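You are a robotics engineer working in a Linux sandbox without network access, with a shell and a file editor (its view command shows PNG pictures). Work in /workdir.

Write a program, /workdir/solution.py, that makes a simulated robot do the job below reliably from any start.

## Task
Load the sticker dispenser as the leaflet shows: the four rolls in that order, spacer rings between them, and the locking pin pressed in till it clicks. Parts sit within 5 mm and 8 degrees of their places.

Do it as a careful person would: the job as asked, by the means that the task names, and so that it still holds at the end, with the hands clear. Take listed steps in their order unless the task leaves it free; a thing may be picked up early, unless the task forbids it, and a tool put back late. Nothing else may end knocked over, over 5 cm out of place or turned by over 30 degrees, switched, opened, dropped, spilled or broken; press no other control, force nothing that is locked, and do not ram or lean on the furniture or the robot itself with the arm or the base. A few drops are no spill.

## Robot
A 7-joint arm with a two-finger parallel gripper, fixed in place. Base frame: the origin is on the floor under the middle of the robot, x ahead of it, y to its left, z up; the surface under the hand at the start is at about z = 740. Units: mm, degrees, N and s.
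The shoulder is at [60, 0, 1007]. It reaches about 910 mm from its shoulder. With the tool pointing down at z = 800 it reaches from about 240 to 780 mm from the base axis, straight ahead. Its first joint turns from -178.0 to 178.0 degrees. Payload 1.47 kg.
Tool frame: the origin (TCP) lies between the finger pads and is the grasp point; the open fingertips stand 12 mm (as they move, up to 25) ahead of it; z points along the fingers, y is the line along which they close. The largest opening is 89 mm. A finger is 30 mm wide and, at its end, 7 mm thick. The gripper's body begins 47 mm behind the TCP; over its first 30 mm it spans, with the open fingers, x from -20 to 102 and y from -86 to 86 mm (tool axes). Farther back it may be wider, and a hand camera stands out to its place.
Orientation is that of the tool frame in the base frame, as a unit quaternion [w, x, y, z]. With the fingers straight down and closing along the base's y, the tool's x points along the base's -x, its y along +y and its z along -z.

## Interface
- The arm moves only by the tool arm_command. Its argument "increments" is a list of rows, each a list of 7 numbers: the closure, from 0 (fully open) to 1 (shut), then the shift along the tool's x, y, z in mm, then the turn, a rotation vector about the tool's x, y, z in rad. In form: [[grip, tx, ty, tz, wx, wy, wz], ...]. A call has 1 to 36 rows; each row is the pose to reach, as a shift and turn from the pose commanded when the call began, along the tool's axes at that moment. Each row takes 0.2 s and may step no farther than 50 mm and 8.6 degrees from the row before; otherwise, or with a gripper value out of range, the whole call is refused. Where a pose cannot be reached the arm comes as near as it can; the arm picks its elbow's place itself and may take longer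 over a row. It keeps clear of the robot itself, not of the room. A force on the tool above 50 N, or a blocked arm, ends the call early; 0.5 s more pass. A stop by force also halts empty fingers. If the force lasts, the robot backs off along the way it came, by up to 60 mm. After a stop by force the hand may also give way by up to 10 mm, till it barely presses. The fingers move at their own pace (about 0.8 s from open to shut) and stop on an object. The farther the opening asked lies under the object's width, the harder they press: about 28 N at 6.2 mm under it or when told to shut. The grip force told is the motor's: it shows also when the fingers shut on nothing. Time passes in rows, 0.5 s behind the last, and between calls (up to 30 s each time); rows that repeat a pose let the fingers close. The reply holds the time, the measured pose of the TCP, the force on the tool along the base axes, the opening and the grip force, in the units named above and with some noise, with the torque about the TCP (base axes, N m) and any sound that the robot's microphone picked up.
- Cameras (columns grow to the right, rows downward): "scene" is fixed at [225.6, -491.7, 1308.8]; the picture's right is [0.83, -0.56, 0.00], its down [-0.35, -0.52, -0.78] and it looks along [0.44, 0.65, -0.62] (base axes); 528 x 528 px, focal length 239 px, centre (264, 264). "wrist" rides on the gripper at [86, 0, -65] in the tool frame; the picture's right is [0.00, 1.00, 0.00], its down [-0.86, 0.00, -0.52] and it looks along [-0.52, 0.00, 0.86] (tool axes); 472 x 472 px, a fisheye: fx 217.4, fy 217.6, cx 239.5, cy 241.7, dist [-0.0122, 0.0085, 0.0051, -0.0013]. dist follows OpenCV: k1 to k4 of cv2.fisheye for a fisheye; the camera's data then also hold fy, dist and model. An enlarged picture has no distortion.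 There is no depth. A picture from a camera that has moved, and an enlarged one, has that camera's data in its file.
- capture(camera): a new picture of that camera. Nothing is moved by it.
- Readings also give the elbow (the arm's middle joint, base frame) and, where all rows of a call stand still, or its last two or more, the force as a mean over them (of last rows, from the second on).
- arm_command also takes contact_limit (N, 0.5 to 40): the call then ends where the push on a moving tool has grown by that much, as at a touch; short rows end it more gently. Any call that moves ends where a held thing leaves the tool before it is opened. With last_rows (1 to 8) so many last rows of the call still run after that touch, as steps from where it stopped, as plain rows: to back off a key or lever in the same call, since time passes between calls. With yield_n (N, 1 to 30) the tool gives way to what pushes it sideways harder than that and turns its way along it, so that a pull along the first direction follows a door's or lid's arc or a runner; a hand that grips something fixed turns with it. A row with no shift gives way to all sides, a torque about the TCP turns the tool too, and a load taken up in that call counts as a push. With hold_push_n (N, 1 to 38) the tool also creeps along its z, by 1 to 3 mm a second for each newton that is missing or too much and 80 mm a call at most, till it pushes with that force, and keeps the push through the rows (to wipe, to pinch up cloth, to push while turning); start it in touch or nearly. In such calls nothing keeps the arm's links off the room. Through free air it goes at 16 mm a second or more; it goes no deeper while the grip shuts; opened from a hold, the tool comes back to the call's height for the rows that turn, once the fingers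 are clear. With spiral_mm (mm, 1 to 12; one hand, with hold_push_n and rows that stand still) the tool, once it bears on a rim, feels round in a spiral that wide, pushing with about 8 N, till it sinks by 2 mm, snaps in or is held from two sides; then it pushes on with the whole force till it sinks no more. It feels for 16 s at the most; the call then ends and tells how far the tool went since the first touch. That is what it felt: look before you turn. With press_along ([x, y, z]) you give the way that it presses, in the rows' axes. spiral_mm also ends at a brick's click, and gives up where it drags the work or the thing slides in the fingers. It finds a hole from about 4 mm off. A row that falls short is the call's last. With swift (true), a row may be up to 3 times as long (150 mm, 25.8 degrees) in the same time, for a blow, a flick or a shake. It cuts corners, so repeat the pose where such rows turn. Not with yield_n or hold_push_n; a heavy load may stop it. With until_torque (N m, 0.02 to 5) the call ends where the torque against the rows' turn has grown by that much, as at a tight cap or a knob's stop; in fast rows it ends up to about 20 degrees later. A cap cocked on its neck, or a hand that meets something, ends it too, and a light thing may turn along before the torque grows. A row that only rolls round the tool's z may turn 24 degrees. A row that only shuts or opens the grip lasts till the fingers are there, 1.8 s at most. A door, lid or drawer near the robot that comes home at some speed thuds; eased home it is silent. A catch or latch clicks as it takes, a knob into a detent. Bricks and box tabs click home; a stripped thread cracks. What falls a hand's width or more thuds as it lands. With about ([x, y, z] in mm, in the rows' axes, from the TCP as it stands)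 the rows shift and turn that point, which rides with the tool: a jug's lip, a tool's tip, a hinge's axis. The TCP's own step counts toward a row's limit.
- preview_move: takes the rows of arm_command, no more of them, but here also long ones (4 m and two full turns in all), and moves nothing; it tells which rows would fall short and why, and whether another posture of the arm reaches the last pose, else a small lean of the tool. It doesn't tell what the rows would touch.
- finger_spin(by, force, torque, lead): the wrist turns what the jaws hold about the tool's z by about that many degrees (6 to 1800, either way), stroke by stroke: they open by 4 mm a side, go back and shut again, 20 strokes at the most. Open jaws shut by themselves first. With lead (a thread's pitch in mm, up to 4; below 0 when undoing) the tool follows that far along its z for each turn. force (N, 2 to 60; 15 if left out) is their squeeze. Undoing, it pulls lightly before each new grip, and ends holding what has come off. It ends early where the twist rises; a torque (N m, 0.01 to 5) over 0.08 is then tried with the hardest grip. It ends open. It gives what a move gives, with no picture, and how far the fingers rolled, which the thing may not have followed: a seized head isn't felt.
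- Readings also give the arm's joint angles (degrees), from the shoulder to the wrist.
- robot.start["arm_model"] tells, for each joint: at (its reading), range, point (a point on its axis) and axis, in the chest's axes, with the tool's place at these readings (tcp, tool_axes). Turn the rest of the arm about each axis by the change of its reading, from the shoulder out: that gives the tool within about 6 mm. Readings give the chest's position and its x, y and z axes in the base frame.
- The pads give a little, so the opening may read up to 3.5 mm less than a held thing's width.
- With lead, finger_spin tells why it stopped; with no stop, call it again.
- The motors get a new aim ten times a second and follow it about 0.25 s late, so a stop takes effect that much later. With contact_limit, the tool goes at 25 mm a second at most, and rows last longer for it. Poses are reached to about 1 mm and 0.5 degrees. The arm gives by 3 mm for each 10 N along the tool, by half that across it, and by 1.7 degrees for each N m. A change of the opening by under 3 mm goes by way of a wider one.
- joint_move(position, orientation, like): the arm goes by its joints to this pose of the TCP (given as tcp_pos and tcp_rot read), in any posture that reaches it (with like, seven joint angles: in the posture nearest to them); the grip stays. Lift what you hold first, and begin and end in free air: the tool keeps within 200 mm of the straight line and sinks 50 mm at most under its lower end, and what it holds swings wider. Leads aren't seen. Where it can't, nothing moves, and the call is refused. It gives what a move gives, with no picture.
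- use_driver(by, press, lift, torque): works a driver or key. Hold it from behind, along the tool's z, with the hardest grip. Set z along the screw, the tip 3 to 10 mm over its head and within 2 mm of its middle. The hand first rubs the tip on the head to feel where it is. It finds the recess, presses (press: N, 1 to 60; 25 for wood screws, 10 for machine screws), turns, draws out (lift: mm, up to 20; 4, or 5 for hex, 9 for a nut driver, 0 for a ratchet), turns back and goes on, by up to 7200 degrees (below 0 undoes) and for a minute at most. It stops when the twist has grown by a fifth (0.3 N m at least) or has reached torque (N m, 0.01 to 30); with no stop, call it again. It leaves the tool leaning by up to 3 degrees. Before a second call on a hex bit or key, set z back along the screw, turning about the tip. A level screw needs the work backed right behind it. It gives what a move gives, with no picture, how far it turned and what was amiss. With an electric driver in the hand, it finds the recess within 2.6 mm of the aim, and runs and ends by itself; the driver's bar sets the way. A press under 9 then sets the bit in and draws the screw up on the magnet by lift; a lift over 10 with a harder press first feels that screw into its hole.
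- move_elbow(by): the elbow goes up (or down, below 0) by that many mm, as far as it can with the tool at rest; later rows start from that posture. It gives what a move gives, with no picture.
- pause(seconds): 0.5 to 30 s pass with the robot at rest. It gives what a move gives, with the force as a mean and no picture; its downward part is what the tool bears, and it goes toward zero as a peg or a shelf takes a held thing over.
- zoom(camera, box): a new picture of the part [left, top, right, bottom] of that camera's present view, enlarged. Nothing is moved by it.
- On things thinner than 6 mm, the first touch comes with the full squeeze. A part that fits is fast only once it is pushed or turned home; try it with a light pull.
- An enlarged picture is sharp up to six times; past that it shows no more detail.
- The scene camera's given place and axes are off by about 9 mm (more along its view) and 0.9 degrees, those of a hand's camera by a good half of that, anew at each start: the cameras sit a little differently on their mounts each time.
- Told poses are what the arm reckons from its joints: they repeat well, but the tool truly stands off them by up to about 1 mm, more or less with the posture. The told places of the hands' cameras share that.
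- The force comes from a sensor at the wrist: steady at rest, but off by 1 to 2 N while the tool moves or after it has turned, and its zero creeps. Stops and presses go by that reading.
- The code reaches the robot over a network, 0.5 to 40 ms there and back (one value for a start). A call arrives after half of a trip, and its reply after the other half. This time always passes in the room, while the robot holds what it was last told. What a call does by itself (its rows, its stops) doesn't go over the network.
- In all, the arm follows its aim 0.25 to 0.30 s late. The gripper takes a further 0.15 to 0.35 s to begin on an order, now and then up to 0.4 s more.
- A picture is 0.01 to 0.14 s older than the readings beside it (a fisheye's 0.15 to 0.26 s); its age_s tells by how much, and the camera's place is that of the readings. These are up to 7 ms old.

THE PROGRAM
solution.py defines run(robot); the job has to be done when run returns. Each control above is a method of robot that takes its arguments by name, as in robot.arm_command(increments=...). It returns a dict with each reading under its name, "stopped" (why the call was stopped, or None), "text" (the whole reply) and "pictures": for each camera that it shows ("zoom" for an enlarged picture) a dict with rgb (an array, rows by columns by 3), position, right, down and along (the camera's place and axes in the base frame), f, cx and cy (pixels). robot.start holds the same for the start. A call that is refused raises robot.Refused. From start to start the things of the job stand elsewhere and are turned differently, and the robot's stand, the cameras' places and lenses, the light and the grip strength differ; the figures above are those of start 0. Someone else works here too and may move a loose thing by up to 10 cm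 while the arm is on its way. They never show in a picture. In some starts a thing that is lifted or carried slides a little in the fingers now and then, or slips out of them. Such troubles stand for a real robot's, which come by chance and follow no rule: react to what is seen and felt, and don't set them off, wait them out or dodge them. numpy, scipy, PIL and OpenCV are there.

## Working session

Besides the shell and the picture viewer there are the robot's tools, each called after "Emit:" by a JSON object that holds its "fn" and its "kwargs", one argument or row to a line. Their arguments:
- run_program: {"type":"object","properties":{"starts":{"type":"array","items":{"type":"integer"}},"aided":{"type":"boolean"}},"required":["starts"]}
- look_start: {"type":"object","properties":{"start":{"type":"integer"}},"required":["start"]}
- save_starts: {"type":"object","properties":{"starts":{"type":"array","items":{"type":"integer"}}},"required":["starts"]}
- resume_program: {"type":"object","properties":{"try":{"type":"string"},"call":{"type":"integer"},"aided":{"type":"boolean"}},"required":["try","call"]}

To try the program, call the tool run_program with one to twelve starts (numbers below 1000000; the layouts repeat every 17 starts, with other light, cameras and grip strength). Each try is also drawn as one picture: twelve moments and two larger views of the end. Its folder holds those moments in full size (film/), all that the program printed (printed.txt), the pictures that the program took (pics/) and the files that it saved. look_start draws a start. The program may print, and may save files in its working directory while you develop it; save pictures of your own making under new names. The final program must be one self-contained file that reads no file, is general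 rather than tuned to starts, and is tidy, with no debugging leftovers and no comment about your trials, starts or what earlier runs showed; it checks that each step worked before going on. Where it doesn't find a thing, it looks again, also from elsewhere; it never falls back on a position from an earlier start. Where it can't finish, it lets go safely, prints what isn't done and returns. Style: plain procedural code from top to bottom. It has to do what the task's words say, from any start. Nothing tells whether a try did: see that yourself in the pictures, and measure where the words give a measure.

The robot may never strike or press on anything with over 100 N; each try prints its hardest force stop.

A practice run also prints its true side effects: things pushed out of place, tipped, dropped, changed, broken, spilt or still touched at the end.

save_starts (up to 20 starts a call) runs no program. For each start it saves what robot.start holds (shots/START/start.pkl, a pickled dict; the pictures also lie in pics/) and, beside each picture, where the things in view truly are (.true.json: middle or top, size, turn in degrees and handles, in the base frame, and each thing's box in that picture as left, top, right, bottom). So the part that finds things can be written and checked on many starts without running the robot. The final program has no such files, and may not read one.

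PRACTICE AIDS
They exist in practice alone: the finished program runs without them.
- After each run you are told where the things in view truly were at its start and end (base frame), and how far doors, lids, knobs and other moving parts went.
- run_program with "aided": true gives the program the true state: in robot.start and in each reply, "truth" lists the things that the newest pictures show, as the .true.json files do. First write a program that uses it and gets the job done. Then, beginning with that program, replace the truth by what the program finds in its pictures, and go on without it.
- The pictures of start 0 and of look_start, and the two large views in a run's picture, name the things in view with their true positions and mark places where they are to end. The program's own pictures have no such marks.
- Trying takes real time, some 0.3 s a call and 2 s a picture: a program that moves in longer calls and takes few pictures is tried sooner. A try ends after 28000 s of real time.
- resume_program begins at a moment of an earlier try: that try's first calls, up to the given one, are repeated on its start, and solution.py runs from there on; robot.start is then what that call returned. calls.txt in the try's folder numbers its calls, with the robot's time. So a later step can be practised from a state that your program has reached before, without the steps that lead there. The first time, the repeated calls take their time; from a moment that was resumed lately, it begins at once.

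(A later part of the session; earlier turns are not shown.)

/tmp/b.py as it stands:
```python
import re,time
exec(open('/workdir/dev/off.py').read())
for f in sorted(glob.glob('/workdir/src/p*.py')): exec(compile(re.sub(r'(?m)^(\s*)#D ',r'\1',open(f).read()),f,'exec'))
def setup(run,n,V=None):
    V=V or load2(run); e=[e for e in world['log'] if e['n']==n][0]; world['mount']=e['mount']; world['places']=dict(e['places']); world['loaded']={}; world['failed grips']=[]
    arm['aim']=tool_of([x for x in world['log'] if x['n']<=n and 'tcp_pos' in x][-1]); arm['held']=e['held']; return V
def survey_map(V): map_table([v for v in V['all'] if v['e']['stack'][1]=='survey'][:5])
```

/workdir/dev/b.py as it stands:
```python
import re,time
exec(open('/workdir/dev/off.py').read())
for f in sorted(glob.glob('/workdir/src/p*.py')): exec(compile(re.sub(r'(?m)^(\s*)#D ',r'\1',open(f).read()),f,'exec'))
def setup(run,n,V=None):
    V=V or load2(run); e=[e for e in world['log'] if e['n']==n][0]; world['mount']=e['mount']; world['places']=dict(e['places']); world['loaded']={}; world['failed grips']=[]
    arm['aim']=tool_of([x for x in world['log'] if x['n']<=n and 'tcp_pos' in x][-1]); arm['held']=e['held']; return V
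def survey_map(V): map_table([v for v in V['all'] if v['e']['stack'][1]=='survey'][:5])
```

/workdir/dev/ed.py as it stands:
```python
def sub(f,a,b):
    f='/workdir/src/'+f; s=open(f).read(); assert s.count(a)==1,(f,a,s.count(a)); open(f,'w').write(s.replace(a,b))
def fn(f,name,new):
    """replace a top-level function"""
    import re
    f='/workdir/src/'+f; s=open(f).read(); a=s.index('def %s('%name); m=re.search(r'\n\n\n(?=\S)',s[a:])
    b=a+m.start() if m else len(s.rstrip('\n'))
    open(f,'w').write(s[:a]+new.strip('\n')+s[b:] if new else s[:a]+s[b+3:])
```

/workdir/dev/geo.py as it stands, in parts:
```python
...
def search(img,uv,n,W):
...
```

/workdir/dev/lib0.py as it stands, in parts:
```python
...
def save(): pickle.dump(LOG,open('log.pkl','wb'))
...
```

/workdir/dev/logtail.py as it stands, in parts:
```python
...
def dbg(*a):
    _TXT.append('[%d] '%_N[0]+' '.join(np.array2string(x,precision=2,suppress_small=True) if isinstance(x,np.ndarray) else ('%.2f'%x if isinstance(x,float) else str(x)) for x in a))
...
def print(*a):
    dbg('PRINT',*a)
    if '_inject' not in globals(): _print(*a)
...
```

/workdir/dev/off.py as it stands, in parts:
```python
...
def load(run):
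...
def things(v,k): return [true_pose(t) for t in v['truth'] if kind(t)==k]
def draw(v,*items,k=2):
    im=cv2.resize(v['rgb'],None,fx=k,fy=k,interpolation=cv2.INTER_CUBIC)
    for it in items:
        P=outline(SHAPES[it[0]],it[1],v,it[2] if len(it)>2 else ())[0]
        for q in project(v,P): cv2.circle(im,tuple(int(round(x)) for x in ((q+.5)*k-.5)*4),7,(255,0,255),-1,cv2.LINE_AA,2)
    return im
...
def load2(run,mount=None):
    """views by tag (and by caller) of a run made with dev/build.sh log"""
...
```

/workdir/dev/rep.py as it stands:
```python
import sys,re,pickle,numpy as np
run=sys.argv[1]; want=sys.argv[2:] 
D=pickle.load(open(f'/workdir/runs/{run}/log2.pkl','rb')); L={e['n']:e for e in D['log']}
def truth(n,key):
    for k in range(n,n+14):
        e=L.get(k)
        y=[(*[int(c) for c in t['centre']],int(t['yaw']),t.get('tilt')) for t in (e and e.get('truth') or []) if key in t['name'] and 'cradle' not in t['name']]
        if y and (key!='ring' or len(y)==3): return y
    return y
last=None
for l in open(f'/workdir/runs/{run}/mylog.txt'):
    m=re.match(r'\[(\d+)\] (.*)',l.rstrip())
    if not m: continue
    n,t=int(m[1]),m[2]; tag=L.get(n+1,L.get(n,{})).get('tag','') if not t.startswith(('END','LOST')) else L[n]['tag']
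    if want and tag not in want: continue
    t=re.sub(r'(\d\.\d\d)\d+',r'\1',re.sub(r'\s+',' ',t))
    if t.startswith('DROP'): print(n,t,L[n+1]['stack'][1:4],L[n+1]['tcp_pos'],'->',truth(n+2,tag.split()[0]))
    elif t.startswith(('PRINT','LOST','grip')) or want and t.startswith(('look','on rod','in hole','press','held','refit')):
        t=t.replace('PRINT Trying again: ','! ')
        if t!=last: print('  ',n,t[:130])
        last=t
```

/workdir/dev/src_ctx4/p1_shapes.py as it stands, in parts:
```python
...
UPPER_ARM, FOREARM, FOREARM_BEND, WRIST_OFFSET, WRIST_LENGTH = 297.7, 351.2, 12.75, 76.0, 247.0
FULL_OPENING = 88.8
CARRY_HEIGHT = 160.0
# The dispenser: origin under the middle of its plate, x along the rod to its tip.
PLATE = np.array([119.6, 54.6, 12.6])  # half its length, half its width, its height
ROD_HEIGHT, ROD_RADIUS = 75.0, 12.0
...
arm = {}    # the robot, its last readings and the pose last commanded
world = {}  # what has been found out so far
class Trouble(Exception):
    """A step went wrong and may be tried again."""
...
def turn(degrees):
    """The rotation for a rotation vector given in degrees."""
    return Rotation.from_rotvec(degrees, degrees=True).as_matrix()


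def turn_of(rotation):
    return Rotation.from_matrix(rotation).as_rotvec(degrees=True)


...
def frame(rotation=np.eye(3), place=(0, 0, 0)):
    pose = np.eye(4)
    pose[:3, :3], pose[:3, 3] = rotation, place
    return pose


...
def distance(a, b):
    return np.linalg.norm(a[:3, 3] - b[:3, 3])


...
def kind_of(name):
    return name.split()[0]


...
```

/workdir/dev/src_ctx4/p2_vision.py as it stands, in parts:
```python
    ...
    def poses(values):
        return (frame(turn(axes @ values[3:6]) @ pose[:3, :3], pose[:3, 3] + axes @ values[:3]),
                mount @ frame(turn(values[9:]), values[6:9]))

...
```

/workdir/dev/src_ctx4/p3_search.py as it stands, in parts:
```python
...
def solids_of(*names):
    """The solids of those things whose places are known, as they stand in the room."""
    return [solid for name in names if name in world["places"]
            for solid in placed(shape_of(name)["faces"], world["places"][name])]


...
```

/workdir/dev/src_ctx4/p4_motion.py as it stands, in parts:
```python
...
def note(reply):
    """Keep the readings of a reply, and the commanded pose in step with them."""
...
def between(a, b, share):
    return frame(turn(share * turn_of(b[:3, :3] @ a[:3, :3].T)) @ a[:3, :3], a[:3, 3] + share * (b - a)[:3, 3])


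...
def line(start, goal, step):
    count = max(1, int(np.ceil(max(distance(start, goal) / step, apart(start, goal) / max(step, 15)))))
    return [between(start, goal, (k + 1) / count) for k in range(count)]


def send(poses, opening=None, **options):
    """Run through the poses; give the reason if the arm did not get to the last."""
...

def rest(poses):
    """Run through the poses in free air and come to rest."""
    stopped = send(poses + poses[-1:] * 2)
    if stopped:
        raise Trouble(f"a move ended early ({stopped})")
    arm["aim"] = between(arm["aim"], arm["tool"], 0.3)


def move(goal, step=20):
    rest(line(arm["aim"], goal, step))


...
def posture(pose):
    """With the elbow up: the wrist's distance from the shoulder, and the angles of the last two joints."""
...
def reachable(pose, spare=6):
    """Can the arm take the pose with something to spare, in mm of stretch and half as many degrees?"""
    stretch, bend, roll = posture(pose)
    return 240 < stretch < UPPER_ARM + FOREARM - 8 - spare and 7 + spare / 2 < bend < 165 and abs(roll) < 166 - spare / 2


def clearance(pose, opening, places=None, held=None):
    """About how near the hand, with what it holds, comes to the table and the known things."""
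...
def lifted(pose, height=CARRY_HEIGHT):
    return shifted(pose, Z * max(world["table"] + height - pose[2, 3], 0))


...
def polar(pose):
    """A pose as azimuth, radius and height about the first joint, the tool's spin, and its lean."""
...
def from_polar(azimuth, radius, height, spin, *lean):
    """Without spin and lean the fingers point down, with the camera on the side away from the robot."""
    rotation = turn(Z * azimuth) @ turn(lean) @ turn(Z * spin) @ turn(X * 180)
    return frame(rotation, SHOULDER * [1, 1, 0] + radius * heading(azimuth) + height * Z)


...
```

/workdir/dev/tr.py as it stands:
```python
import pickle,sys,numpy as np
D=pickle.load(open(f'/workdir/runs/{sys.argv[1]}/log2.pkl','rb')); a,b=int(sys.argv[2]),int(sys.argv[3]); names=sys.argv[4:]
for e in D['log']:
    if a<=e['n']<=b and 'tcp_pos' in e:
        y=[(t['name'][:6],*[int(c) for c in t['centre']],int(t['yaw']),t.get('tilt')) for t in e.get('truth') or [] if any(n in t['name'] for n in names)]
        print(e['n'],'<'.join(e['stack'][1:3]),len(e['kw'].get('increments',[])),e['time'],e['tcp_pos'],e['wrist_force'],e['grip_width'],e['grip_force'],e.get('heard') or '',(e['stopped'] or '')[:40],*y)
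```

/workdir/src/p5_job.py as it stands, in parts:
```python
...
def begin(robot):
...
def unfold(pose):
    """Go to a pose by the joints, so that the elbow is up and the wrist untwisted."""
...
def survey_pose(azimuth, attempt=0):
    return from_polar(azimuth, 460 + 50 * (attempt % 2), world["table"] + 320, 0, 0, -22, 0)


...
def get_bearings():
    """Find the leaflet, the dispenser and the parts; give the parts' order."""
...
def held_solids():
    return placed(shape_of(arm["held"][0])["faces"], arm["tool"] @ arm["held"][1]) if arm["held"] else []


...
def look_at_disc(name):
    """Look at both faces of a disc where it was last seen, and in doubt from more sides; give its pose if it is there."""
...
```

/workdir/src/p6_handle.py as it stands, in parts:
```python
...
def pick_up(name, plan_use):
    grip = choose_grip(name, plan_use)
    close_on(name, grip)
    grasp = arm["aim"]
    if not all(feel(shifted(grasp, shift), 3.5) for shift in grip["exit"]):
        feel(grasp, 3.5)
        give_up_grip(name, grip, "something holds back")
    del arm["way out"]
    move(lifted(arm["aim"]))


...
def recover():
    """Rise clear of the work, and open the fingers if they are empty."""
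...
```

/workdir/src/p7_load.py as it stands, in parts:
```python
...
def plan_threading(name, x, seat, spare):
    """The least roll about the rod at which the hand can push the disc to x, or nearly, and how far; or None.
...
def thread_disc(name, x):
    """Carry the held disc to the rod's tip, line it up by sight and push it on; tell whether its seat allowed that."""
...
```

```bash
cd /workdir; for s in 43 46 48; do echo == $s; python3 dev/rep.py 019_start$s | grep -v " grip " | cut -c1-150; done; grep -n -B3 "PRINT Trying" runs/019_start46/mylog.txt | cut -c1-220 | head -20; grep -B7 "PRINT Trying" runs/019_start48/mylog.txt | cut -c1-200
```

```text
== 43
   134 ! the part 'ring 2' has slipped out of the fingers
   341 PRINT Not done: the part 'ring 3' is not to be found. Still to be put on: ring 3, green, pin.
== 46
   136 ! the part 'ring 2' has slipped out of the fingers
   139 ! a move ended early (the arm fell short)
   187 ! the part 'ring 2' has slipped out of the fingers
   390 PRINT Done: blue, ring 1, red, ring 2, yellow, ring 3, green and the pin are in place.
== 48
   164 ! the part 'yellow' is not lined up with the rod
   296 PRINT Done: blue, ring 1, red, ring 2, yellow, ring 3, green and the pin are in place.
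196-[134] arm_command <genexpr><feel<<genexpr><pick_up 11 [694.4, -136.7, 834.1] F [0.2, 0.2, -0.2] w 57.60 J [-8, 43, -6, 77, 5, 60, 84]  
197-[135] arm_command rest<move<pick_up<load_disc 6 [694.4, -136.9, 900.0] F [0.0, -0.1, -0.1] w 57.60 J [-8, 39, -6, 72, 4, 68, 84]  
198-[136] arm_command rest<travel<thread_disc<load_disc 14 [677.8, -341.9, 916.8] F [-2.0, -0.1, -1.8] w 0.00 J [-24, 50, -2, 54, -11, 72, 5] thud stopped in row 11: the held thing left the tool; the commanded pose is no
199:[136] PRINT Trying again: the part 'ring 2' has slipped out of the fingers
200-[137] arm_command set_opening<recover<regroup<load_disc 1 [679.1, -339.9, 917.1] F [0.2, 0.4, -0.6] w 24.80 J [-24, 50, -2, 53, -11, 72, 5]  
201-[138] arm_command set_opening<recover<regroup<load_disc 1 [679.1, -339.9, 917.1] F [0.3, 0.5, -0.4] w 88.40 J [-24, 50, -2, 53, -11, 72, 5]  
202-[139] arm_command rest<travel<survey<find_disc 23 [136.8, -441.4, 1057.6] F [0.6, 0.4, -0.5] w 88.40 J [-57, -24, -20, 132, -12, 50, 10]  
203:[139] PRINT Trying again: a move ended early (the arm fell short)
--
263-[185] refit ring 2 0.8815789 [-0.3  -0.93 -0.29] 0.25
264-[186] arm_command set_opening<close_on<pick_up<load_disc 1 [319.4, -428.7, 765.0] F [0.2, -0.1, -0.1] w 57.60 J [-11, 32, -34, 129, -80, 36, 148]  
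265-[187] arm_command <genexpr><feel<<genexpr><pick_up 11 [318.6, -429.4, 819.9] F [-0.1, 0.2, -0.4] w 0.00 J [-9, 22, -35, 132, -77, 40, 140]  stopped in row 11: the held thing left the tool; the commanded pose is now t
266:[187] PRINT Trying again: the part 'ring 2' has slipped out of the fingers
[161] arm_command rest<move<thread_disc<load_disc 5 [452.3, -584.0, 874.4] F [-0.6, 0.1, -0.2] w 53.20 J [-70, 55, 14, 54, 14, 71, 11]  
[162] arm_command <genexpr><feel<thread_disc<load_disc 11 [452.4, -583.9, 824.5] F [0.0, 0.1, -0.2] w 53.20 J [-70, 58, 14, 57, 14, 66, 9]  
[163] zoom check_held<thread_disc<load_disc
[163] held yellow 0.8777114 [0.08 0.28 0.24] [ 0.   -0.04  0.18]
[163] held yellow 0.8776379 [0.04 0.27 0.29] [ 0.   -0.02  0.19]
[164] zoom thread_disc<load_disc
[164] dispenser 0.2962963 [-0.07  0.03  0.  ] -0.05
[164] PRINT Trying again: the part 'yellow' is not lined up with the rod
```

```bash
cd /workdir && python3 dev/tr.py 019_start43 130 146 ring | cut -c1-230; python3 dev/tr.py 019_start46 136 142 ring | cut -c1-230; awk '/^\[1(3[6-9]|4[0-5])\] arm_c/' runs/019_start46/mylog.txt | cut -c1-170; python3 dev/rep.py 019_start46 "ring 2" | cut -c1-140;  python3 - <<'EOF'
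import pickle
D=pickle.load(open('/workdir/runs/019_start46/log2.pkl','rb'))
e=[e for e in D['log'] if e['n']==139][0]; print(e['tcp_rot'],e['kw']['increments'][-1],e['time'])
EOF
```

```text
131 set_opening<close_on 1 250.5 [632.8, -310.4, 779.1] [0.1, 0.0, 0.2] 57.7 27.8   ('spacer', 680, -266, 777, -48, 90) ('spacer', 640, -304, 777, 133, 90) ('spacer', 397, -390, 814, -110, 90)
132 <genexpr><feel 11 253.2 [632.3, -310.4, 833.8] [0.5, 0.1, -0.5] 57.7 27.8   ('spacer', 680, -266, 777, -48, 90) ('spacer', 639, -304, 832, 131, 90) ('spacer', 397, -390, 814, -110, 90)
133 rest<move 6 255.0 [632.5, -310.9, 900.2] [0.1, 0.1, -0.1] 57.7 27.8   ('spacer', 680, -266, 777, -48, 90) ('spacer', 639, -304, 898, 133, 90) ('spacer', 397, -390, 814, -110, 90)
134 rest<travel 36 257.6 [615.2, -343.4, 904.9] [0.2, 0.0, 0.1] 0.0 22.9 thud stopped in row 9: the held thing left th ('spacer', 680, -266, 777, -47, 90) ('spacer', 112, 0, 169, -14, 86) ('spacer', 397, -390, 814, -110, 90)
135 set_opening<recover 1 259.0 [615.3, -343.2, 904.9] [0.1, 0.3, -0.2] 24.8 0.0   ('spacer', 680, -266, 777, -47, 90) ('spacer', 194, 31, 52, 142, 180) ('spacer', 397, -390, 814, -110, 90)
136 set_opening<recover 1 260.5 [615.3, -343.2, 904.9] [0.2, 0.2, -0.3] 88.8 0.2  
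137 rest<travel 21 265.4 [139.9, -452.1, 1058.8] [0.2, 0.2, 0.0] 88.8 0.0  
139 rest<travel 11 268.2 [356.0, -352.1, 1059.4] [-0.4, 0.3, 0.2] 88.8 0.1   ('spacer', 680, -266, 777, -47, 90) ('spacer', 194, 31, 52, 142, 180) ('spacer', 397, -390, 814, -110, 90)
141 rest<travel 11 271.0 [491.4, -156.7, 1060.2] [0.0, 0.2, -0.3] 88.8 0.1  
143 rest<travel 11 273.8 [513.0, 80.8, 1060.4] [-0.1, 0.0, -0.4] 88.8 0.1  
145 rest<travel 11 276.6 [411.6, 296.1, 1059.9] [0.4, 0.1, -0.2] 88.8 0.1   ('spacer', 680, -266, 777, -47, 90) ('spacer', 194, 31, 52, 142, 180) ('spacer', 397, -390, 814, -110, 90)
146 survey<find_disc 0 277.6 [411.8, 295.9, 1059.8] [0.0, 0.2, -0.1] 88.8 0.1  
136 rest<travel 14 258.4 [677.8, -341.9, 916.8] [-2.0, -0.1, -1.8] 0.0 21.1 thud stopped in row 11: the held thing left t ('spacer', 705, -71, 777, -10, 90) ('spacer', 716, -317, 752, 101, 167) ('spacer', 509, -371, 814, -98, 90)
137 set_opening<recover 1 259.9 [679.1, -339.9, 917.1] [0.2, 0.4, -0.6] 24.8 0.1   ('spacer', 705, -71, 777, -10, 90) ('spacer', 716, -317, 752, 101, 167) ('spacer', 509, -371, 814, -98, 90)
138 set_opening<recover 1 261.8 [679.1, -339.9, 917.1] [0.3, 0.5, -0.4] 88.4 0.0   ('spacer', 705, -71, 777, -10, 90) ('spacer', 716, -317, 752, 101, 167) ('spacer', 509, -371, 814, -98, 90)
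139 rest<travel 23 267.0 [136.8, -441.4, 1057.6] [0.6, 0.4, -0.5] 88.4 0.1   ('spacer', 705, -71, 777, -10, 90) ('spacer', 716, -317, 752, 101, 167) ('spacer', 509, -371, 814, -98, 90)
140 rest<travel 3 268.4 [140.2, -453.0, 1059.6] [0.2, 0.4, -0.2] 88.4 0.1   ('spacer', 705, -71, 777, -10, 90) ('spacer', 716, -317, 752, 101, 167) ('spacer', 509, -371, 814, -98, 90)
142 rest<travel 11 271.1 [356.2, -352.4, 1060.1] [0.5, 0.3, -0.6] 88.4 0.0   ('spacer', 705, -71, 777, -10, 90) ('spacer', 716, -317, 752, 101, 167) ('spacer', 509, -371, 814, -98, 90)
[136] arm_command rest<travel<thread_disc<load_disc 14 [677.8, -341.9, 916.8] F [-2.0, -0.1, -1.8] w 0.00 J [-24, 50, -2, 54, -11, 72, 5] thud stopped in row 11: the held
[137] arm_command set_opening<recover<regroup<load_disc 1 [679.1, -339.9, 917.1] F [0.2, 0.4, -0.6] w 24.80 J [-24, 50, -2, 53, -11, 72, 5]  
[138] arm_command set_opening<recover<regroup<load_disc 1 [679.1, -339.9, 917.1] F [0.3, 0.5, -0.4] w 88.40 J [-24, 50, -2, 53, -11, 72, 5]  
[139] arm_command rest<travel<survey<find_disc 23 [136.8, -441.4, 1057.6] F [0.6, 0.4, -0.5] w 88.40 J [-57, -24, -20, 132, -12, 50, 10]  
[140] arm_command rest<travel<survey<find_disc 3 [140.2, -453.0, 1059.6] F [0.2, 0.4, -0.2] w 88.40 J [-56, -22, -21, 129, -12, 50, 9]  
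[142] arm_command rest<travel<survey<find_disc 11 [356.2, -352.4, 1060.1] F [0.5, 0.3, -0.6] w 88.40 J [-39, -20, -9, 129, -5, 49, 4]  
[144] arm_command rest<travel<survey<find_disc 11 [492.4, -157.8, 1060.9] F [0.2, 0.5, -0.8] w 88.40 J [-23, -20, 2, 129, 1, 49, -1]  
[0.121, 0.747, -0.637, 0.147] [0.0, -423.5042347041203, 364.0954784852996, -106.3986553034647, -0.02739521767305962, 0.18063605063359028, 0.9456163449047746] 267.0
```

```bash
cd /workdir && cat > /tmp/c.py <<'EOF'
exec(open('/tmp/b.py').read())
import collections
S=collections.defaultdict(list)
for f in glob.glob('/workdir/runs/01[789]*/mylog.txt'):
    L=open(f).read().split('\n')
    for i,l in enumerate(L):
        m=re.match(r'\[\d+\] dispenser ([\d.]+) \[',l)
        if m and 'zoom' in L[i-1]: S[(L[i-1].split()[2].split('<')[0],'held' in L[i-2])].append(float(m[1]))
for k,v in S.items(): print(k,len(v),np.sort(v)[:8],np.median(v))
V=load2('019_start48')
vs=[v for v in V['all'] if 158<=v['n']<=172]; print([(v['n'],v['e']['stack'][1]) for v in vs])
W=380; im=Image.new('RGB',(W*4,W*2))
for i,v in enumerate(vs[:8]):
    setup('019_start48',v['n'],V); arm['tool']=v['tool']; o=solids_of('leaflet','blue','red','ring 1','ring 2')+held_solids()
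    im.paste(Image.fromarray(draw(v,('dispenser',world['places']['dispenser'],o))).resize((W,W)),(i%4*W,i//4*W))
im.save('/tmp/m.png')
EOF
python3 /tmp/c.py
```

```text
('thread_disc', False) 145 [0.21 0.46 0.59 0.65 0.68 0.69 0.69 0.7 ] 0.87544274
('thread_disc', True) 115 [0.13 0.21 0.3  0.5  0.51 0.53 0.56 0.57] 0.9255319
('view_rod', False) 193 [0.35 0.37 0.38 0.4  0.4  0.4  0.41 0.41] 0.86799866
('start_pin', False) 13 [0.61 0.79 0.81 0.81 0.84 0.88 0.88 0.89] 0.8844464
('start_pin', True) 13 [0.76 0.84 0.88 0.9  0.91 0.93 0.93 0.94] 0.929397
('find_dispenser', False) 22 [0.55 0.56 0.56 0.57 0.57 0.57 0.57 0.57] 0.5749247200000001
[(159, 'thread_disc'), (160, 'check_held'), (163, 'check_held'), (164, 'thread_disc'), (167, 'thread_disc'), (168, 'check_held'), (171, 'check_held'), (172, 'thread_disc')]
```

View /tmp/m.png

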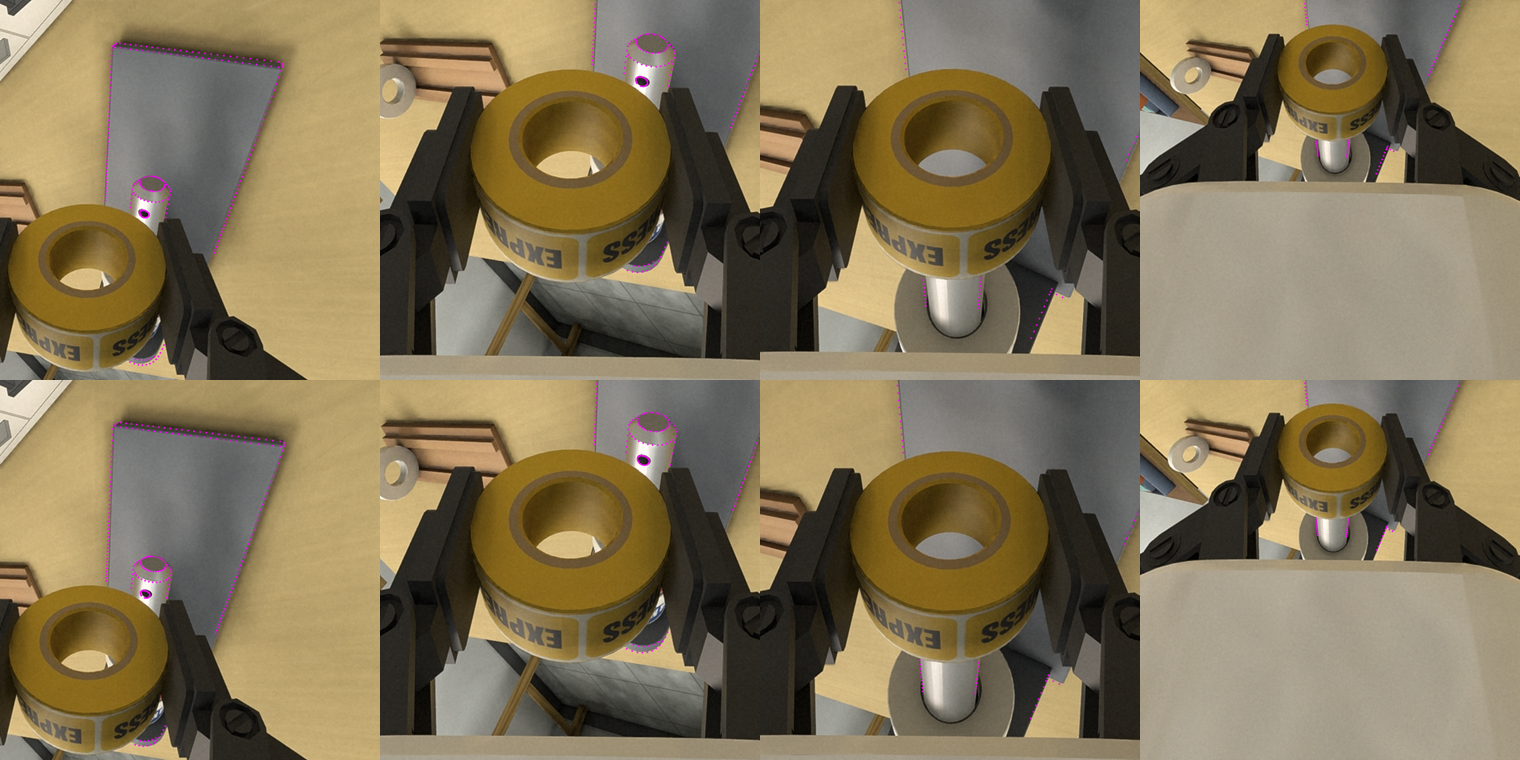

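```bash
cd /workdir && grep -c "find_dispenser" runs/01[789]*/mylog.txt | grep -v ":0"; grep -H -B1 -E "^\[[0-9]+\] dispenser 0\.[0-4][0-9]* \[" runs/01[789]*/mylog.txt | grep -E "dispenser 0" | grep -v "\[1[0-9]\] " | cut -c6-110 | head -40
```

```text
runs/017_start43/mylog.txt:248
017_start43/mylog.txt:[88] dispenser 0.20971704 [0.37 4.27 0.  ] -0.65
017_start43/mylog.txt:[108] dispenser 0.20876785 [-3.08  0.24  0.  ] 0.23
017_start43/mylog.txt:[116] dispenser 0.13319947 [ 0.14 -0.34  0.  ] -0.20
017_start43/mylog.txt:[119] dispenser 0.46261844 [-3.03  0.55  0.  ] 0.18
017_start43/mylog.txt:[125] dispenser 0.4496778 [-0.32 -1.38  0.  ] -0.48
017_start43/mylog.txt:[139] dispenser 0.4470766 [-9.49 -2.02  0.  ] -1.16
017_start43/mylog.txt:[153] dispenser 0.4437269 [-9.09 -2.5   0.  ] -1.03
017_start43/mylog.txt:[172] dispenser 0.3485737 [-1.54  4.13  0.  ] 1.39
017_start43/mylog.txt:[186] dispenser 0.4052532 [-1.46 -0.82  0.  ] -0.45
017_start43/mylog.txt:[200] dispenser 0.4129437 [-0.89 -0.72  0.  ] -0.54
017_start43/mylog.txt:[220] dispenser 0.39652246 [-1.99  2.81  0.  ] 0.30
017_start43/mylog.txt:[234] dispenser 0.41317597 [-1.04 -0.68  0.  ] -0.45
017_start43/mylog.txt:[248] dispenser 0.4168611 [-1.19 -0.04  0.  ] -0.50
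017_start43/mylog.txt:[266] dispenser 0.38425067 [-0.37  2.57  0.  ] 0.66
017_start43/mylog.txt:[280] dispenser 0.37166122 [-0.29 -0.74  0.  ] -0.44
017_start43/mylog.txt:[294] dispenser 0.40437475 [-1.01 -0.7   0.  ] -0.55
017_start43/mylog.txt:[310] dispenser 0.45280084 [-8.11 -2.17  0.  ] -0.63
017_start43/mylog.txt:[325] dispenser 0.45467162 [-9.99 -2.38  0.  ] -1.22
017_start43/mylog.txt:[339] dispenser 0.42991078 [-9.1 -2.3  0. ] -1.00
017_start43/mylog.txt:[357] dispenser 0.40808788 [-1.49  4.15  0.  ] 1.54
017_start43/mylog.txt:[371] dispenser 0.42606962 [-0.95 -0.26  0.  ] -0.53
017_start43/mylog.txt:[385] dispenser 0.41563925 [-1.65 -0.83  0.  ] -0.55
017_start43/mylog.txt:[403] dispenser 0.4453788 [-1.19  4.    0.  ] 1.54
017_start43/mylog.txt:[417] dispenser 0.39792186 [-1.15 -0.58  0.  ] -0.54
017_start43/mylog.txt:[431] dispenser 0.41148123 [-1.07 -0.85  0.  ] -0.44
019_start48/mylog.txt:[164] dispenser 0.2962963 [-0.07  0.03  0.  ] -0.05
```

```bash
cd /workdir && cat > /tmp/e.py <<'EOF'
exec(open('/workdir/dev/ed.py').read())
fn('p4_motion.py','apart','''
def angle_apart(a, b):
    return np.linalg.norm(turn_of(a[:3, :3].T @ b[:3, :3]))


def apart(a, b):
    """How far two poses are apart; a degree counts as 2 mm."""
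    return max(distance(a, b), 2 * angle_apart(a, b))
''')
sub('p4_motion.py','''max(distance(start, goal) / step, apart(start, goal) / max(step, 15))''','''max(distance(start, goal) / step, angle_apart(start, goal) / 8.1)''')
fn('p4_motion.py','rest','''
def rest(poses):
    """Run through the poses in free air and come to rest."""
    stopped = send(poses + poses[-1:] * 2)
    if stopped and apart(arm["tool"], poses[-1]) < 15:
        stopped = send(poses[-1:] * 4)
    if stopped:
        raise Trouble(f"a move ended early ({stopped})")
    arm["aim"] = between(arm["aim"], arm["tool"], 0.3)
''')
fn('p4_motion.py','travel','''
def swing(goal, inward, upward, tilt):
    """Poses that rise to carrying height and swing round to the goal, drawn in, raised and tilted on the way."""
    first, last = polar(lifted(arm["aim"])), polar(goal)
    bow = np.array([0, -inward, upward, 0, 0, 0, 0])
    dense = [from_polar(*(first + (last - first) * s + bow * np.sin(np.pi * s) ** 0.6)) @ frame(turn(Y * tilt))
             for s in np.linspace(0, 1, 200)] + [goal]
    way = [arm["aim"]]
    for pose, following in zip(dense, dense[1:]):
        if distance(way[-1], following) > 30 or angle_apart(way[-1], following) > 8:
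            way += line(way[-1], pose, 30)
    return way + line(way[-1], goal, 30)


def travel(goal):
    """Go to a pose above the work by the plainest swing that is in reach and keeps clear of things.

    A disc is carried tilted, so that it would fall flat and not roll off the table.
    """
    far = arm["held"] and apart(arm["aim"], goal) > 90
    tilt = CARRY_TILTS.get(kind_of(arm["held"][0]), 0) if far else 0
    ways = []
    for tilt, (inward, upward) in product(dict.fromkeys((tilt, -tilt, 0.6 * tilt, -0.6 * tilt, 0)),
                                          ((0, 0), (25, 15), (60, 30), (120, 50), (200, 80))):
        way = swing(goal, inward, upward, tilt)
        if tilt and not all(reachable(pose, 0) for pose in way):
            continue
        gaps = [clearance(pose, arm["opening"], held=arm["held"]) for pose in way]
        short = max(0, max(posture(pose)[0] for pose in way) - (UPPER_ARM + FOREARM - 8))
        ways.append((min(gaps) - min(25, gaps[0], gaps[-1]) - short, way[1:]))
        if ways[-1][0] > -2:
            #D if far: dbg('carry', tilt, inward, len(way))
            break
    rest(max(ways, key=lambda entry: entry[0])[1])
    if abs(arm["joints"][2]) > 30:
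        note(arm["robot"].move_elbow(by=200))
''')
sub('p1_shapes.py','''CARRY_HEIGHT = 160.0
''','''CARRY_HEIGHT = 160.0
CARRY_TILTS = {"ring": 35}
''')
sub('p6_handle.py','''    del arm["way out"]
    move(lifted(arm["aim"]))
''','''    del arm["way out"]
''')
EOF
python3 /tmp/e.py && cat > dev/droptest.py <<'EOF'


# ---- practice only: let go of each disc during the swing, see where it ends
_I={'on':False,'rng':None}
def _inject(kw):
    fr=_sys._getframe(2); names=[]
    while fr: names.append(fr.f_code.co_name); fr=fr.f_back
    if not _I['on'] or 'travel' not in names or not arm['held']: return kw
    rows=[list(r) for r in kw['increments']]; k=int(_I['rng'].integers(0,max(1,min(len(rows)-4,24))))
    n=len(rows); rows=(rows[:k+3]+[list(rows[:k+3][-1]) for _ in range(10)])[:k+10]
    for r in rows[k:k+4]: r[0]=float(np.clip(1-(arm['opening']+7)/FULL_OPENING,0,1))
    _I.update(on=False,k='%d/%d'%(k,n))
    return {'increments':rows}
def run(robot):
    begin(robot); _I['rng']=rng=np.random.default_rng(int(robot.start['pictures']['wrist']['rgb'].sum()))
    unfold(survey_pose(-80 if polar(arm["aim"])[0] < -20 else 40))
    order=get_bearings()
    for name in order:
        _TAG[0]=name; key=name.split()[0]
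        tilt=CARRY_TILTS[kind_of(name)]=35 if key=='ring' else int(rng.choice([0,45]))
        def where(): return [(*[int(c) for c in t['centre']],t.get('tilt')) for t in _TRUTH[0] if key in t['name'] and 'cradle' not in t['name']]
        try:
            recover(); pose=look_at_disc(name)
            if pose is None: continue
            world['places'][name]=pose
            pick_up(name,lambda seat,spare: plan_threading(name,-50,seat,spare)); before=where(); _I['on']=True
            thread_disc(name,-50)
        except (Trouble,KeyError) as e:
            at=arm['tool'][:3,3]; robot.pause(seconds=6); recover(); send([arm['aim']])
            new=[w for w in where() if all(np.linalg.norm(np.subtract(w[:3],b[:3]))>8 for b in before)] if not _I['on'] and 'k' in _I else str(e)
            dbg('RESULT',name,tilt,_I.pop('k',''),at.round(),new,[int(np.hypot(w[0]-at[0],w[1]-at[1])) for w in new] if isinstance(new,list) else '')
        _I['on']=False
EOF
dev/build.sh log dev/droptest.py
```

```text
1754 solution.py
```

Emit:
{"fn": "run_program", "kwargs": {
  "starts": [43,61,59,57,37,64,65,66],
  "aided": true
}}

```text
start 43: the program ran to its end; ended at 339 s after 157 calls; force stops 0; side effects: sd spacer1 on the floor; sd green on the floor; picture: runs/020_start43/film.png
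truly, at the start (base frame, mm): sticker dispenser middle [464.0, -415.0, 794.0], turned -20.0 degrees; blue sticker roll middle [174.0, -681.0, 775.0], turned 128.0 degrees; spacer ring middle [680.0, -266.0, 777.0], turned -46.0 degrees; red sticker roll middle [268.0, -607.0, 775.0], turned 128.0 degrees; spacer ring middle [640.0, -304.0, 777.0], turned -46.0 degrees; yellow sticker roll middle [127.0, -719.0, 775.0], turned 128.0 degrees; spacer ring middle [600.0, -342.0, 777.0], turned -46.0 degrees; green sticker roll middle [221.0, -644.0, 775.0], turned 128.0 degrees; locking pin middle [71.0, -778.0, 771.0], turned -109.0 degrees; roll cradle middle [182.0, -675.0, 759.0], turned -142.0 degrees
truly, at the end (base frame, mm): sticker dispenser middle [464.0, -415.0, 794.0], turned -20.0 degrees; blue sticker roll middle [541.0, -429.0, 780.0], turned -109.0 degrees; spacer ring middle [697.0, -347.0, 746.0], turned 147.0 degrees; red sticker roll middle [267.0, -610.0, 775.0], turned 128.0 degrees; yellow sticker roll middle [379.0, -603.0, 767.0], turned -86.0 degrees; spacer ring middle [533.0, -350.0, 746.0], turned -4.0 degrees; green sticker roll middle [-579.0, -63.0, 27.0], turned 147.0 degrees; roll cradle middle [182.0, -676.0, 759.0], turned -142.0 degrees; leaflet middle [650.0, -654.0, 873.0], turned -122.0 degrees

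start 61: the program ran to its end; ended at 367 s after 168 calls; force stops 0; side effects: none; picture: runs/020_start61/film.png
truly, at the start (base frame, mm): sticker dispenser middle [407.0, -355.0, 794.0], turned -108.0 degrees; blue sticker roll middle [219.0, -606.0, 775.0], turned 123.0 degrees; spacer ring middle [682.0, -218.0, 777.0], turned -13.0 degrees; red sticker roll middle [319.0, -541.0, 775.0], turned 123.0 degrees; spacer ring middle [670.0, -271.0, 777.0], turned -13.0 degrees; yellow sticker roll middle [168.0, -639.0, 775.0], turned 123.0 degrees; spacer ring middle [657.0, -325.0, 777.0], turned -13.0 degrees; green sticker roll middle [269.0, -573.0, 775.0], turned 123.0 degrees; locking pin middle [149.0, -672.0, 758.0], turned -167.0 degrees; spacer cradle middle [670.0, -271.0, 747.0], turned -103.0 degrees
truly, at the end (base frame, mm): sticker dispenser middle [407.0, -355.0, 794.0], turned -108.0 degrees; blue sticker roll middle [-61.0, -463.0, 767.0], turned -10.0 degrees; spacer ring middle [597.0, -160.0, 746.0], turned -7.0 degrees; red sticker roll middle [296.0, -384.0, 752.0], turned -82.0 degrees; spacer ring middle [574.0, -318.0, 746.0], turned -76.0 degrees; yellow sticker roll middle [332.0, -663.0, 752.0], turned 86.0 degrees; spacer ring middle [522.0, -243.0, 746.0], turned -138.0 degrees; green sticker roll middle [308.0, -603.0, 760.0], turned 86.0 degrees; locking pin middle [149.0, -672.0, 758.0], turned -167.0 degrees; roll cradle middle [227.0, -601.0, 759.0], turned -147.0 degrees; leaflet middle [529.0, -666.0, 873.0], turned -142.0 degrees

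start 59: the program ran to its end; ended at 349 s after 155 calls; force stops 0; side effects: none; picture: runs/020_start59/film.png
truly, at the start (base frame, mm): sticker dispenser middle [678.0, 203.0, 794.0], turned 27.0 degrees; blue sticker roll middle [747.0, -103.0, 775.0], turned 169.0 degrees; spacer ring middle [624.0, 480.0, 777.0], turned -26.0 degrees; red sticker roll middle [770.0, 14.0, 775.0], turned 169.0 degrees; spacer ring middle [600.0, 430.0, 777.0], turned -26.0 degrees; yellow sticker roll middle [736.0, -162.0, 775.0], turned 169.0 degrees; spacer ring middle [576.0, 381.0, 777.0], turned -26.0 degrees; green sticker roll middle [759.0, -44.0, 775.0], turned 169.0 degrees; locking pin middle [724.0, -218.0, 782.0], turned -101.0 degrees; spacer cradle middle [600.0, 430.0, 747.0], turned -116.0 degrees
truly, at the end (base frame, mm): sticker dispenser middle [678.0, 203.0, 794.0], turned 27.0 degrees; blue sticker roll middle [815.0, 147.0, 752.0], turned -130.0 degrees; spacer ring middle [628.0, 195.0, 759.0], turned 51.0 degrees; red sticker roll middle [766.0, -9.0, 775.0], turned 169.0 degrees; spacer ring middle [576.0, 405.0, 759.0], turned 53.0 degrees; yellow sticker roll middle [734.0, -122.0, 765.0], turned 62.0 degrees; spacer ring middle [570.0, 344.0, 756.0], turned 84.0 degrees; green sticker roll middle [773.0, 243.0, 780.0], turned 115.0 degrees; locking pin middle [724.0, -218.0, 782.0], turned -101.0 degrees; leaflet middle [970.0, 125.0, 873.0], turned -101.0 degrees; spacer cradle middle [599.0, 431.0, 747.0], turned -115.0 degrees; roll cradle middle [749.0, -93.0, 759.0], turned -101.0 degrees

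start 57: the program ran to its end; ended at 362 s after 172 calls; force stops 0; side effects: none; picture: runs/020_start57/film.png
truly, at the start (base frame, mm): sticker dispenser middle [629.0, -216.0, 794.0], turned -151.0 degrees; blue sticker roll middle [391.0, -490.0, 775.0], turned 156.0 degrees; spacer ring middle [784.0, 68.0, 777.0], turned -40.0 degrees; red sticker roll middle [440.0, -380.0, 775.0], turned 156.0 degrees; spacer ring middle [748.0, 25.0, 777.0], turned -40.0 degrees; yellow sticker roll middle [367.0, -545.0, 775.0], turned 156.0 degrees; spacer ring middle [713.0, -17.0, 777.0], turned -40.0 degrees; green sticker roll middle [416.0, -435.0, 775.0], turned 156.0 degrees; locking pin middle [344.0, -597.0, 782.0], turned -114.0 degrees; spacer cradle middle [748.0, 25.0, 747.0], turned -130.0 degrees
truly, at the end (base frame, mm): sticker dispenser middle [629.0, -216.0, 794.0], turned -151.0 degrees; blue sticker roll middle [420.0, -254.0, 752.0], turned -9.0 degrees; spacer ring middle [563.0, -87.0, 746.0], turned -146.0 degrees; red sticker roll middle [474.0, -227.0, 767.0], turned -93.0 degrees; spacer ring middle [587.0, -206.0, 759.0], turned 42.0 degrees; yellow sticker roll middle [514.0, -299.0, 760.0], turned -29.0 degrees; spacer ring middle [672.0, -409.0, 769.0], turned 125.0 degrees; green sticker roll middle [449.0, -362.0, 766.0], turned -130.0 degrees; locking pin middle [344.0, -597.0, 782.0], turned -114.0 degrees; roll cradle middle [395.0, -481.0, 759.0], turned -114.0 degrees; leaflet middle [826.0, -445.0, 873.0], turned -145.0 degrees

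start 37: the program ran to its end; ended at 332 s after 155 calls; force stops 0; side effects: sd spacer1 on the floor; picture: runs/020_start37/film.png
truly, at the start (base frame, mm): sticker dispenser middle [566.0, -8.0, 794.0], turned -23.0 degrees; blue sticker roll middle [574.0, -297.0, 775.0], turned 177.0 degrees; spacer ring middle [687.0, 342.0, 777.0], turned -40.0 degrees; red sticker roll middle [581.0, -177.0, 775.0], turned 177.0 degrees; spacer ring middle [652.0, 300.0, 777.0], turned -40.0 degrees; yellow sticker roll middle [571.0, -357.0, 775.0], turned 177.0 degrees; spacer ring middle [617.0, 258.0, 777.0], turned -40.0 degrees; green sticker roll middle [578.0, -237.0, 775.0], turned 177.0 degrees; locking pin middle [551.0, -438.0, 771.0], turned -35.0 degrees
truly, at the end (base frame, mm): sticker dispenser middle [566.0, -8.0, 794.0], turned -23.0 degrees; blue sticker roll middle [574.0, -306.0, 775.0], turned 178.0 degrees; spacer ring middle [694.0, 166.0, 746.0], turned -171.0 degrees; red sticker roll middle [526.0, -120.0, 752.0], turned 165.0 degrees; yellow sticker roll middle [571.0, -358.0, 775.0], turned 176.0 degrees; spacer ring middle [551.0, 15.0, 759.0], turned -77.0 degrees; green sticker roll middle [576.0, -248.0, 776.0], turned 69.0 degrees; locking pin middle [551.0, -438.0, 771.0], turned -35.0 degrees; roll cradle middle [575.0, -287.0, 759.0], turned -94.0 degrees; leaflet middle [852.0, 86.0, 873.0], turned -89.0 degrees

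start 64: the program ran to its end; ended at 331 s after 155 calls; force stops 0; side effects: none; picture: runs/020_start64/film.png
truly, at the start (base frame, mm): sticker dispenser middle [623.0, 78.0, 794.0], turned -146.0 degrees; blue sticker roll middle [641.0, -231.0, 775.0], turned -164.0 degrees; spacer ring middle [512.0, 409.0, 777.0], turned -15.0 degrees; red sticker roll middle [607.0, -116.0, 775.0], turned -164.0 degrees; spacer ring middle [498.0, 356.0, 777.0], turned -15.0 degrees; yellow sticker roll middle [658.0, -289.0, 775.0], turned -164.0 degrees; spacer ring middle [484.0, 303.0, 777.0], turned -15.0 degrees; green sticker roll middle [624.0, -173.0, 775.0], turned -164.0 degrees; locking pin middle [674.0, -343.0, 782.0], turned -74.0 degrees; roll cradle middle [638.0, -222.0, 759.0], turned -74.0 degrees
truly, at the end (base frame, mm): sticker dispenser middle [623.0, 78.0, 794.0], turned -146.0 degrees; blue sticker roll middle [649.0, -35.0, 752.0], turned 116.0 degrees; spacer ring middle [517.0, 143.0, 746.0], turned -78.0 degrees; red sticker roll middle [615.0, -53.0, 769.0], turned 171.0 degrees; spacer ring middle [479.0, 54.0, 754.0], turned -119.0 degrees; yellow sticker roll middle [705.0, -239.0, 757.0], turned 122.0 degrees; spacer ring middle [488.0, 311.0, 777.0], turned -81.0 degrees; green sticker roll middle [625.0, -171.0, 775.0], turned -162.0 degrees; locking pin middle [676.0, -343.0, 782.0], turned -74.0 degrees; roll cradle middle [640.0, -221.0, 759.0], turned -74.0 degrees; leaflet middle [901.0, 127.0, 873.0], turned -89.0 degrees

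start 65: the program ran to its end; ended at 377 s after 163 calls; force stops 0; side effects: none; picture: runs/020_start65/film.png
truly, at the start (base frame, mm): sticker dispenser middle [441.0, -497.0, 794.0], turned -79.0 degrees; blue sticker roll middle [152.0, -672.0, 775.0], turned 144.0 degrees; spacer ring middle [688.0, -321.0, 777.0], turned -62.0 degrees; red sticker roll middle [223.0, -576.0, 775.0], turned 144.0 degrees; spacer ring middle [640.0, -347.0, 777.0], turned -62.0 degrees; yellow sticker roll middle [117.0, -721.0, 775.0], turned 144.0 degrees; spacer ring middle [591.0, -373.0, 777.0], turned -62.0 degrees; green sticker roll middle [188.0, -624.0, 775.0], turned 144.0 degrees; locking pin middle [105.0, -768.0, 782.0], turned -108.0 degrees; spacer cradle middle [640.0, -347.0, 747.0], turned -152.0 degrees
truly, at the end (base frame, mm): sticker dispenser middle [441.0, -497.0, 794.0], turned -79.0 degrees; blue sticker roll middle [452.0, -576.0, 779.0], turned -148.0 degrees; spacer ring middle [624.0, -509.0, 768.0], turned 33.0 degrees; red sticker roll middle [364.0, -578.0, 767.0], turned -78.0 degrees; spacer ring middle [521.0, -443.0, 746.0], turned -114.0 degrees; yellow sticker roll middle [380.0, -678.0, 752.0], turned 140.0 degrees; spacer ring middle [1169.0, -430.0, 769.0], turned -110.0 degrees; green sticker roll middle [599.0, -1060.0, 766.0], turned 134.0 degrees; locking pin middle [105.0, -768.0, 782.0], turned -109.0 degrees; roll cradle middle [158.0, -664.0, 759.0], turned -127.0 degrees; leaflet middle [600.0, -725.0, 873.0], turned -126.0 degrees

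start 66: the program ran to its end; ended at 350 s after 155 calls; force stops 0; side effects: none; picture: runs/020_start66/film.png
truly, at the start (base frame, mm): sticker dispenser middle [628.0, 51.0, 794.0], turned 18.0 degrees; blue sticker roll middle [609.0, -221.0, 775.0], turned -174.0 degrees; spacer ring middle [612.0, 413.0, 777.0], turned -34.0 degrees; red sticker roll middle [597.0, -101.0, 775.0], turned -174.0 degrees; spacer ring middle [581.0, 368.0, 777.0], turned -34.0 degrees; yellow sticker roll middle [615.0, -280.0, 775.0], turned -174.0 degrees; spacer ring middle [550.0, 322.0, 777.0], turned -34.0 degrees; green sticker roll middle [603.0, -161.0, 775.0], turned -174.0 degrees; locking pin middle [603.0, -362.0, 752.0], turned -145.0 degrees
truly, at the end (base frame, mm): sticker dispenser middle [628.0, 51.0, 794.0], turned 18.0 degrees; blue sticker roll middle [763.0, 7.0, 752.0], turned -83.0 degrees; spacer ring middle [658.0, 132.0, 755.0], turned 60.0 degrees; red sticker roll middle [716.0, -10.0, 765.0], turned 4.0 degrees; spacer ring middle [531.0, 115.0, 746.0], turned -79.0 degrees; yellow sticker roll middle [615.0, -284.0, 775.0], turned 6.0 degrees; spacer ring middle [689.0, 65.0, 759.0], turned -4.0 degrees; green sticker roll middle [580.0, -190.0, 766.0], turned 63.0 degrees; locking pin middle [603.0, -363.0, 752.0], turned -146.0 degrees; roll cradle middle [607.0, -211.0, 759.0], turned -84.0 degrees; leaflet middle [931.0, 138.0, 873.0], turned -101.0 degrees
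```

```bash
cd /workdir; python3 - <<'EOF'
import glob,re
R=[]
for f in sorted(glob.glob('runs/020*/mylog.txt')):
    tilt=None
    for l in open(f):
        m=re.search(r'\] carry (\S+) (\S+)',l)
        if m: tilt=m[1]
        if 'RESULT' in l:
            t=re.sub(r'\s+',' ',l.split('RESULT')[1]).strip().replace('. ',' ').replace('.]',']')
            R.append(('ring' if 'ring' in t else 'roll',abs(float(tilt or 0)),f[14:16],t)); tilt=None
for r in sorted(R): print(r[1],r[2],r[3])
EOF
```

```text
0.0 37 ring 3 35 4/20 [696 218 906] [(694, 166, 746, 180)] [52]
0.0 43 ring 3 35 10/36 [ 639 -330 906] [(697, -347, 746, 0)] [60]
0.0 65 ring 2 35 8/15 [ 498 -540 916] [(521, -443, 746, 0)] [100]
0.0 65 ring 3 35 12/17 [ 455 -581 920] [(624, -509, 768, 90)] [183]
21.0 37 ring 1 35 15/23 [643 133 910] [(551, 15, 759, 0)] [149]
21.0 37 ring 2 35 2/23 [658 241 903] [(-1967, 1331, 29, 90)] [2842]
21.0 43 ring 2 35 1/36 [ 608 -302 911] [(-408, 2245, 6, 0)] [2741]
21.0 65 ring 1 35 13/18 [ 456 -580 920] [(1169, -430, 769, 90)] [728]
35.0 43 ring 1 35 15/36 [ 426 -271 983] [(533, -350, 746, 180)] [132]
35.0 57 ring 1 35 17/22 [ 552 -256 920] [(574, -265, 782, 90)] [23]
35.0 57 ring 2 35 10/24 [ 627 -184 913] [(588, -205, 759, 180)] [44]
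35.0 57 ring 3 35 14/26 [ 590 -226 917] [(563, -87, 746, 0)] [141]
35.0 59 ring 1 35 2/20 [580 390 900] [(571, 344, 756, 159)] [46]
35.0 59 ring 2 35 2/21 [605 441 900] [(577, 405, 759, 180)] [45]
35.0 59 ring 3 35 8/22 [719 338 912] [(628, 195, 759, 0)] [169]
35.0 61 ring 1 35 6/35 [ 612 -350 904] [(524, -243, 746, 180)] [138]
35.0 61 ring 2 35 0/35 [ 673 -261 874] [(574, -318, 746, 180)] [113]
35.0 61 ring 3 35 0/35 [ 685 -209 874] [(597, -160, 746, 180)] [100]
35.0 64 ring 1 35 1/22 [482 293 887] [(487, 312, 777, 84)] [19]
35.0 64 ring 2 35 11/24 [558 93 916] [(479, 54, 754, 18)] [88]
35.0 64 ring 3 35 9/26 [567 204 910] [(517, 143, 746, 0)] [78]
35.0 66 ring 1 35 16/23 [709 79 921] [(688, 67, 759, 180)] [24]
35.0 66 ring 2 35 8/24 [671 223 911] [(531, 115, 746, 0)] [176]
35.0 66 ring 3 35 16/25 [708 79 920] [(658, 132, 755, 161)] [72]
0.0 37 blue 0 0/36 [ 574 -293 900] [(573, -306, 775, 90)] [13]
0.0 37 green 0 16/36 [ 589 -214 902] [(576, -248, 776, 99)] [36]
0.0 43 blue 45 16/21 [ 545 -444 920] [(541, -429, 780, 90)] [15]
0.0 43 green 0 1/19 [ 254 -634 902] [(-579, -63, 27, 90)] [1010]
0.0 43 red 0 [ 274 -606 826] the part 'red' has slipped out of the fingers
0.0 43 yellow 45 11/23 [ 412 -584 912] [(379, -603, 767, 90)] [37]
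0.0 57 green 0 3/24 [ 444 -404 903] [(449, -362, 766, 0)] [41]
0.0 59 blue 0 6/17 [771 73 911] [(815, 147, 752, 0)] [86]
0.0 59 red 0 7/13 [771 86 906] [(765, -9, 775, 90)] [95]
0.0 61 blue 0 11/34 [ 295 -545 908] [(-61, -463, 767, 90)] [365]
0.0 61 green 0 8/34 [ 309 -536 906] [(308, -603, 760, 161)] [67]
0.0 61 yellow 0 12/34 [ 277 -561 908] [(332, -663, 752, 180)] [115]
0.0 64 blue 0 10/20 [591 -36 914] [(648, -35, 752, 180)] [57]
0.0 64 green 0 1/20 [ 621 -150 901] [(625, -171, 775, 90)] [21]
0.0 64 red 0 9/20 [577 -19 913] [(615, -53, 769, 130)] [51]
0.0 65 blue 45 17/24 [ 438 -589 919] [(452, -576, 780, 90)] [19]
0.0 65 green 0 13/36 [ 293 -618 908] [(599, -1060, 766, 90)] [537]
0.0 65 red 0 21/36 [ 368 -587 913] [(364, -578, 767, 90)] [9]
0.0 65 yellow 0 13/24 [ 366 -636 915] [(380, -678, 752, 0)] [43]
0.0 66 blue 0 4/16 [ 663 -114 907] [(761, 7, 752, 0)] [155]
0.0 66 red 0 4/15 [648 -34 908] [(716, -10, 765, 148)] [72]
0.0 66 yellow 0 2/18 [ 642 -226 903] [(615, -284, 775, 90)] [64]
27.0 37 yellow 45 0/36 [ 570 -354 882] [(571, -358, 775, 90)] [4]
27.0 57 yellow 45 22/29 [ 552 -256 920] [(514, -299, 760, 17)] [57]
27.0 59 green 45 14/20 [753 242 920] [(773, 243, 780, 90)] [19]
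27.0 59 yellow 45 4/25 [758 -77 904] [(734, -122, 765, 170)] [51]
27.0 64 yellow 45 7/25 [ 635 -136 908] [(705, -239, 757, 169)] [124]
45.0 37 red 45 15/36 [ 498 -104 954] [(526, -120, 752, 180)] [32]
45.0 57 blue 45 20/34 [ 488 -251 943] [(425, -253, 752, 0)] [63]
45.0 57 red 45 21/34 [ 520 -246 932] [(459, -276, 767, 41)] [68]
45.0 61 red 45 12/36 [ 292 -414 951] [(296, -384, 752, 0)] [29]
45.0 66 green 45 4/24 [ 616 -137 902] [(580, -190, 766, 180)] [64]
```

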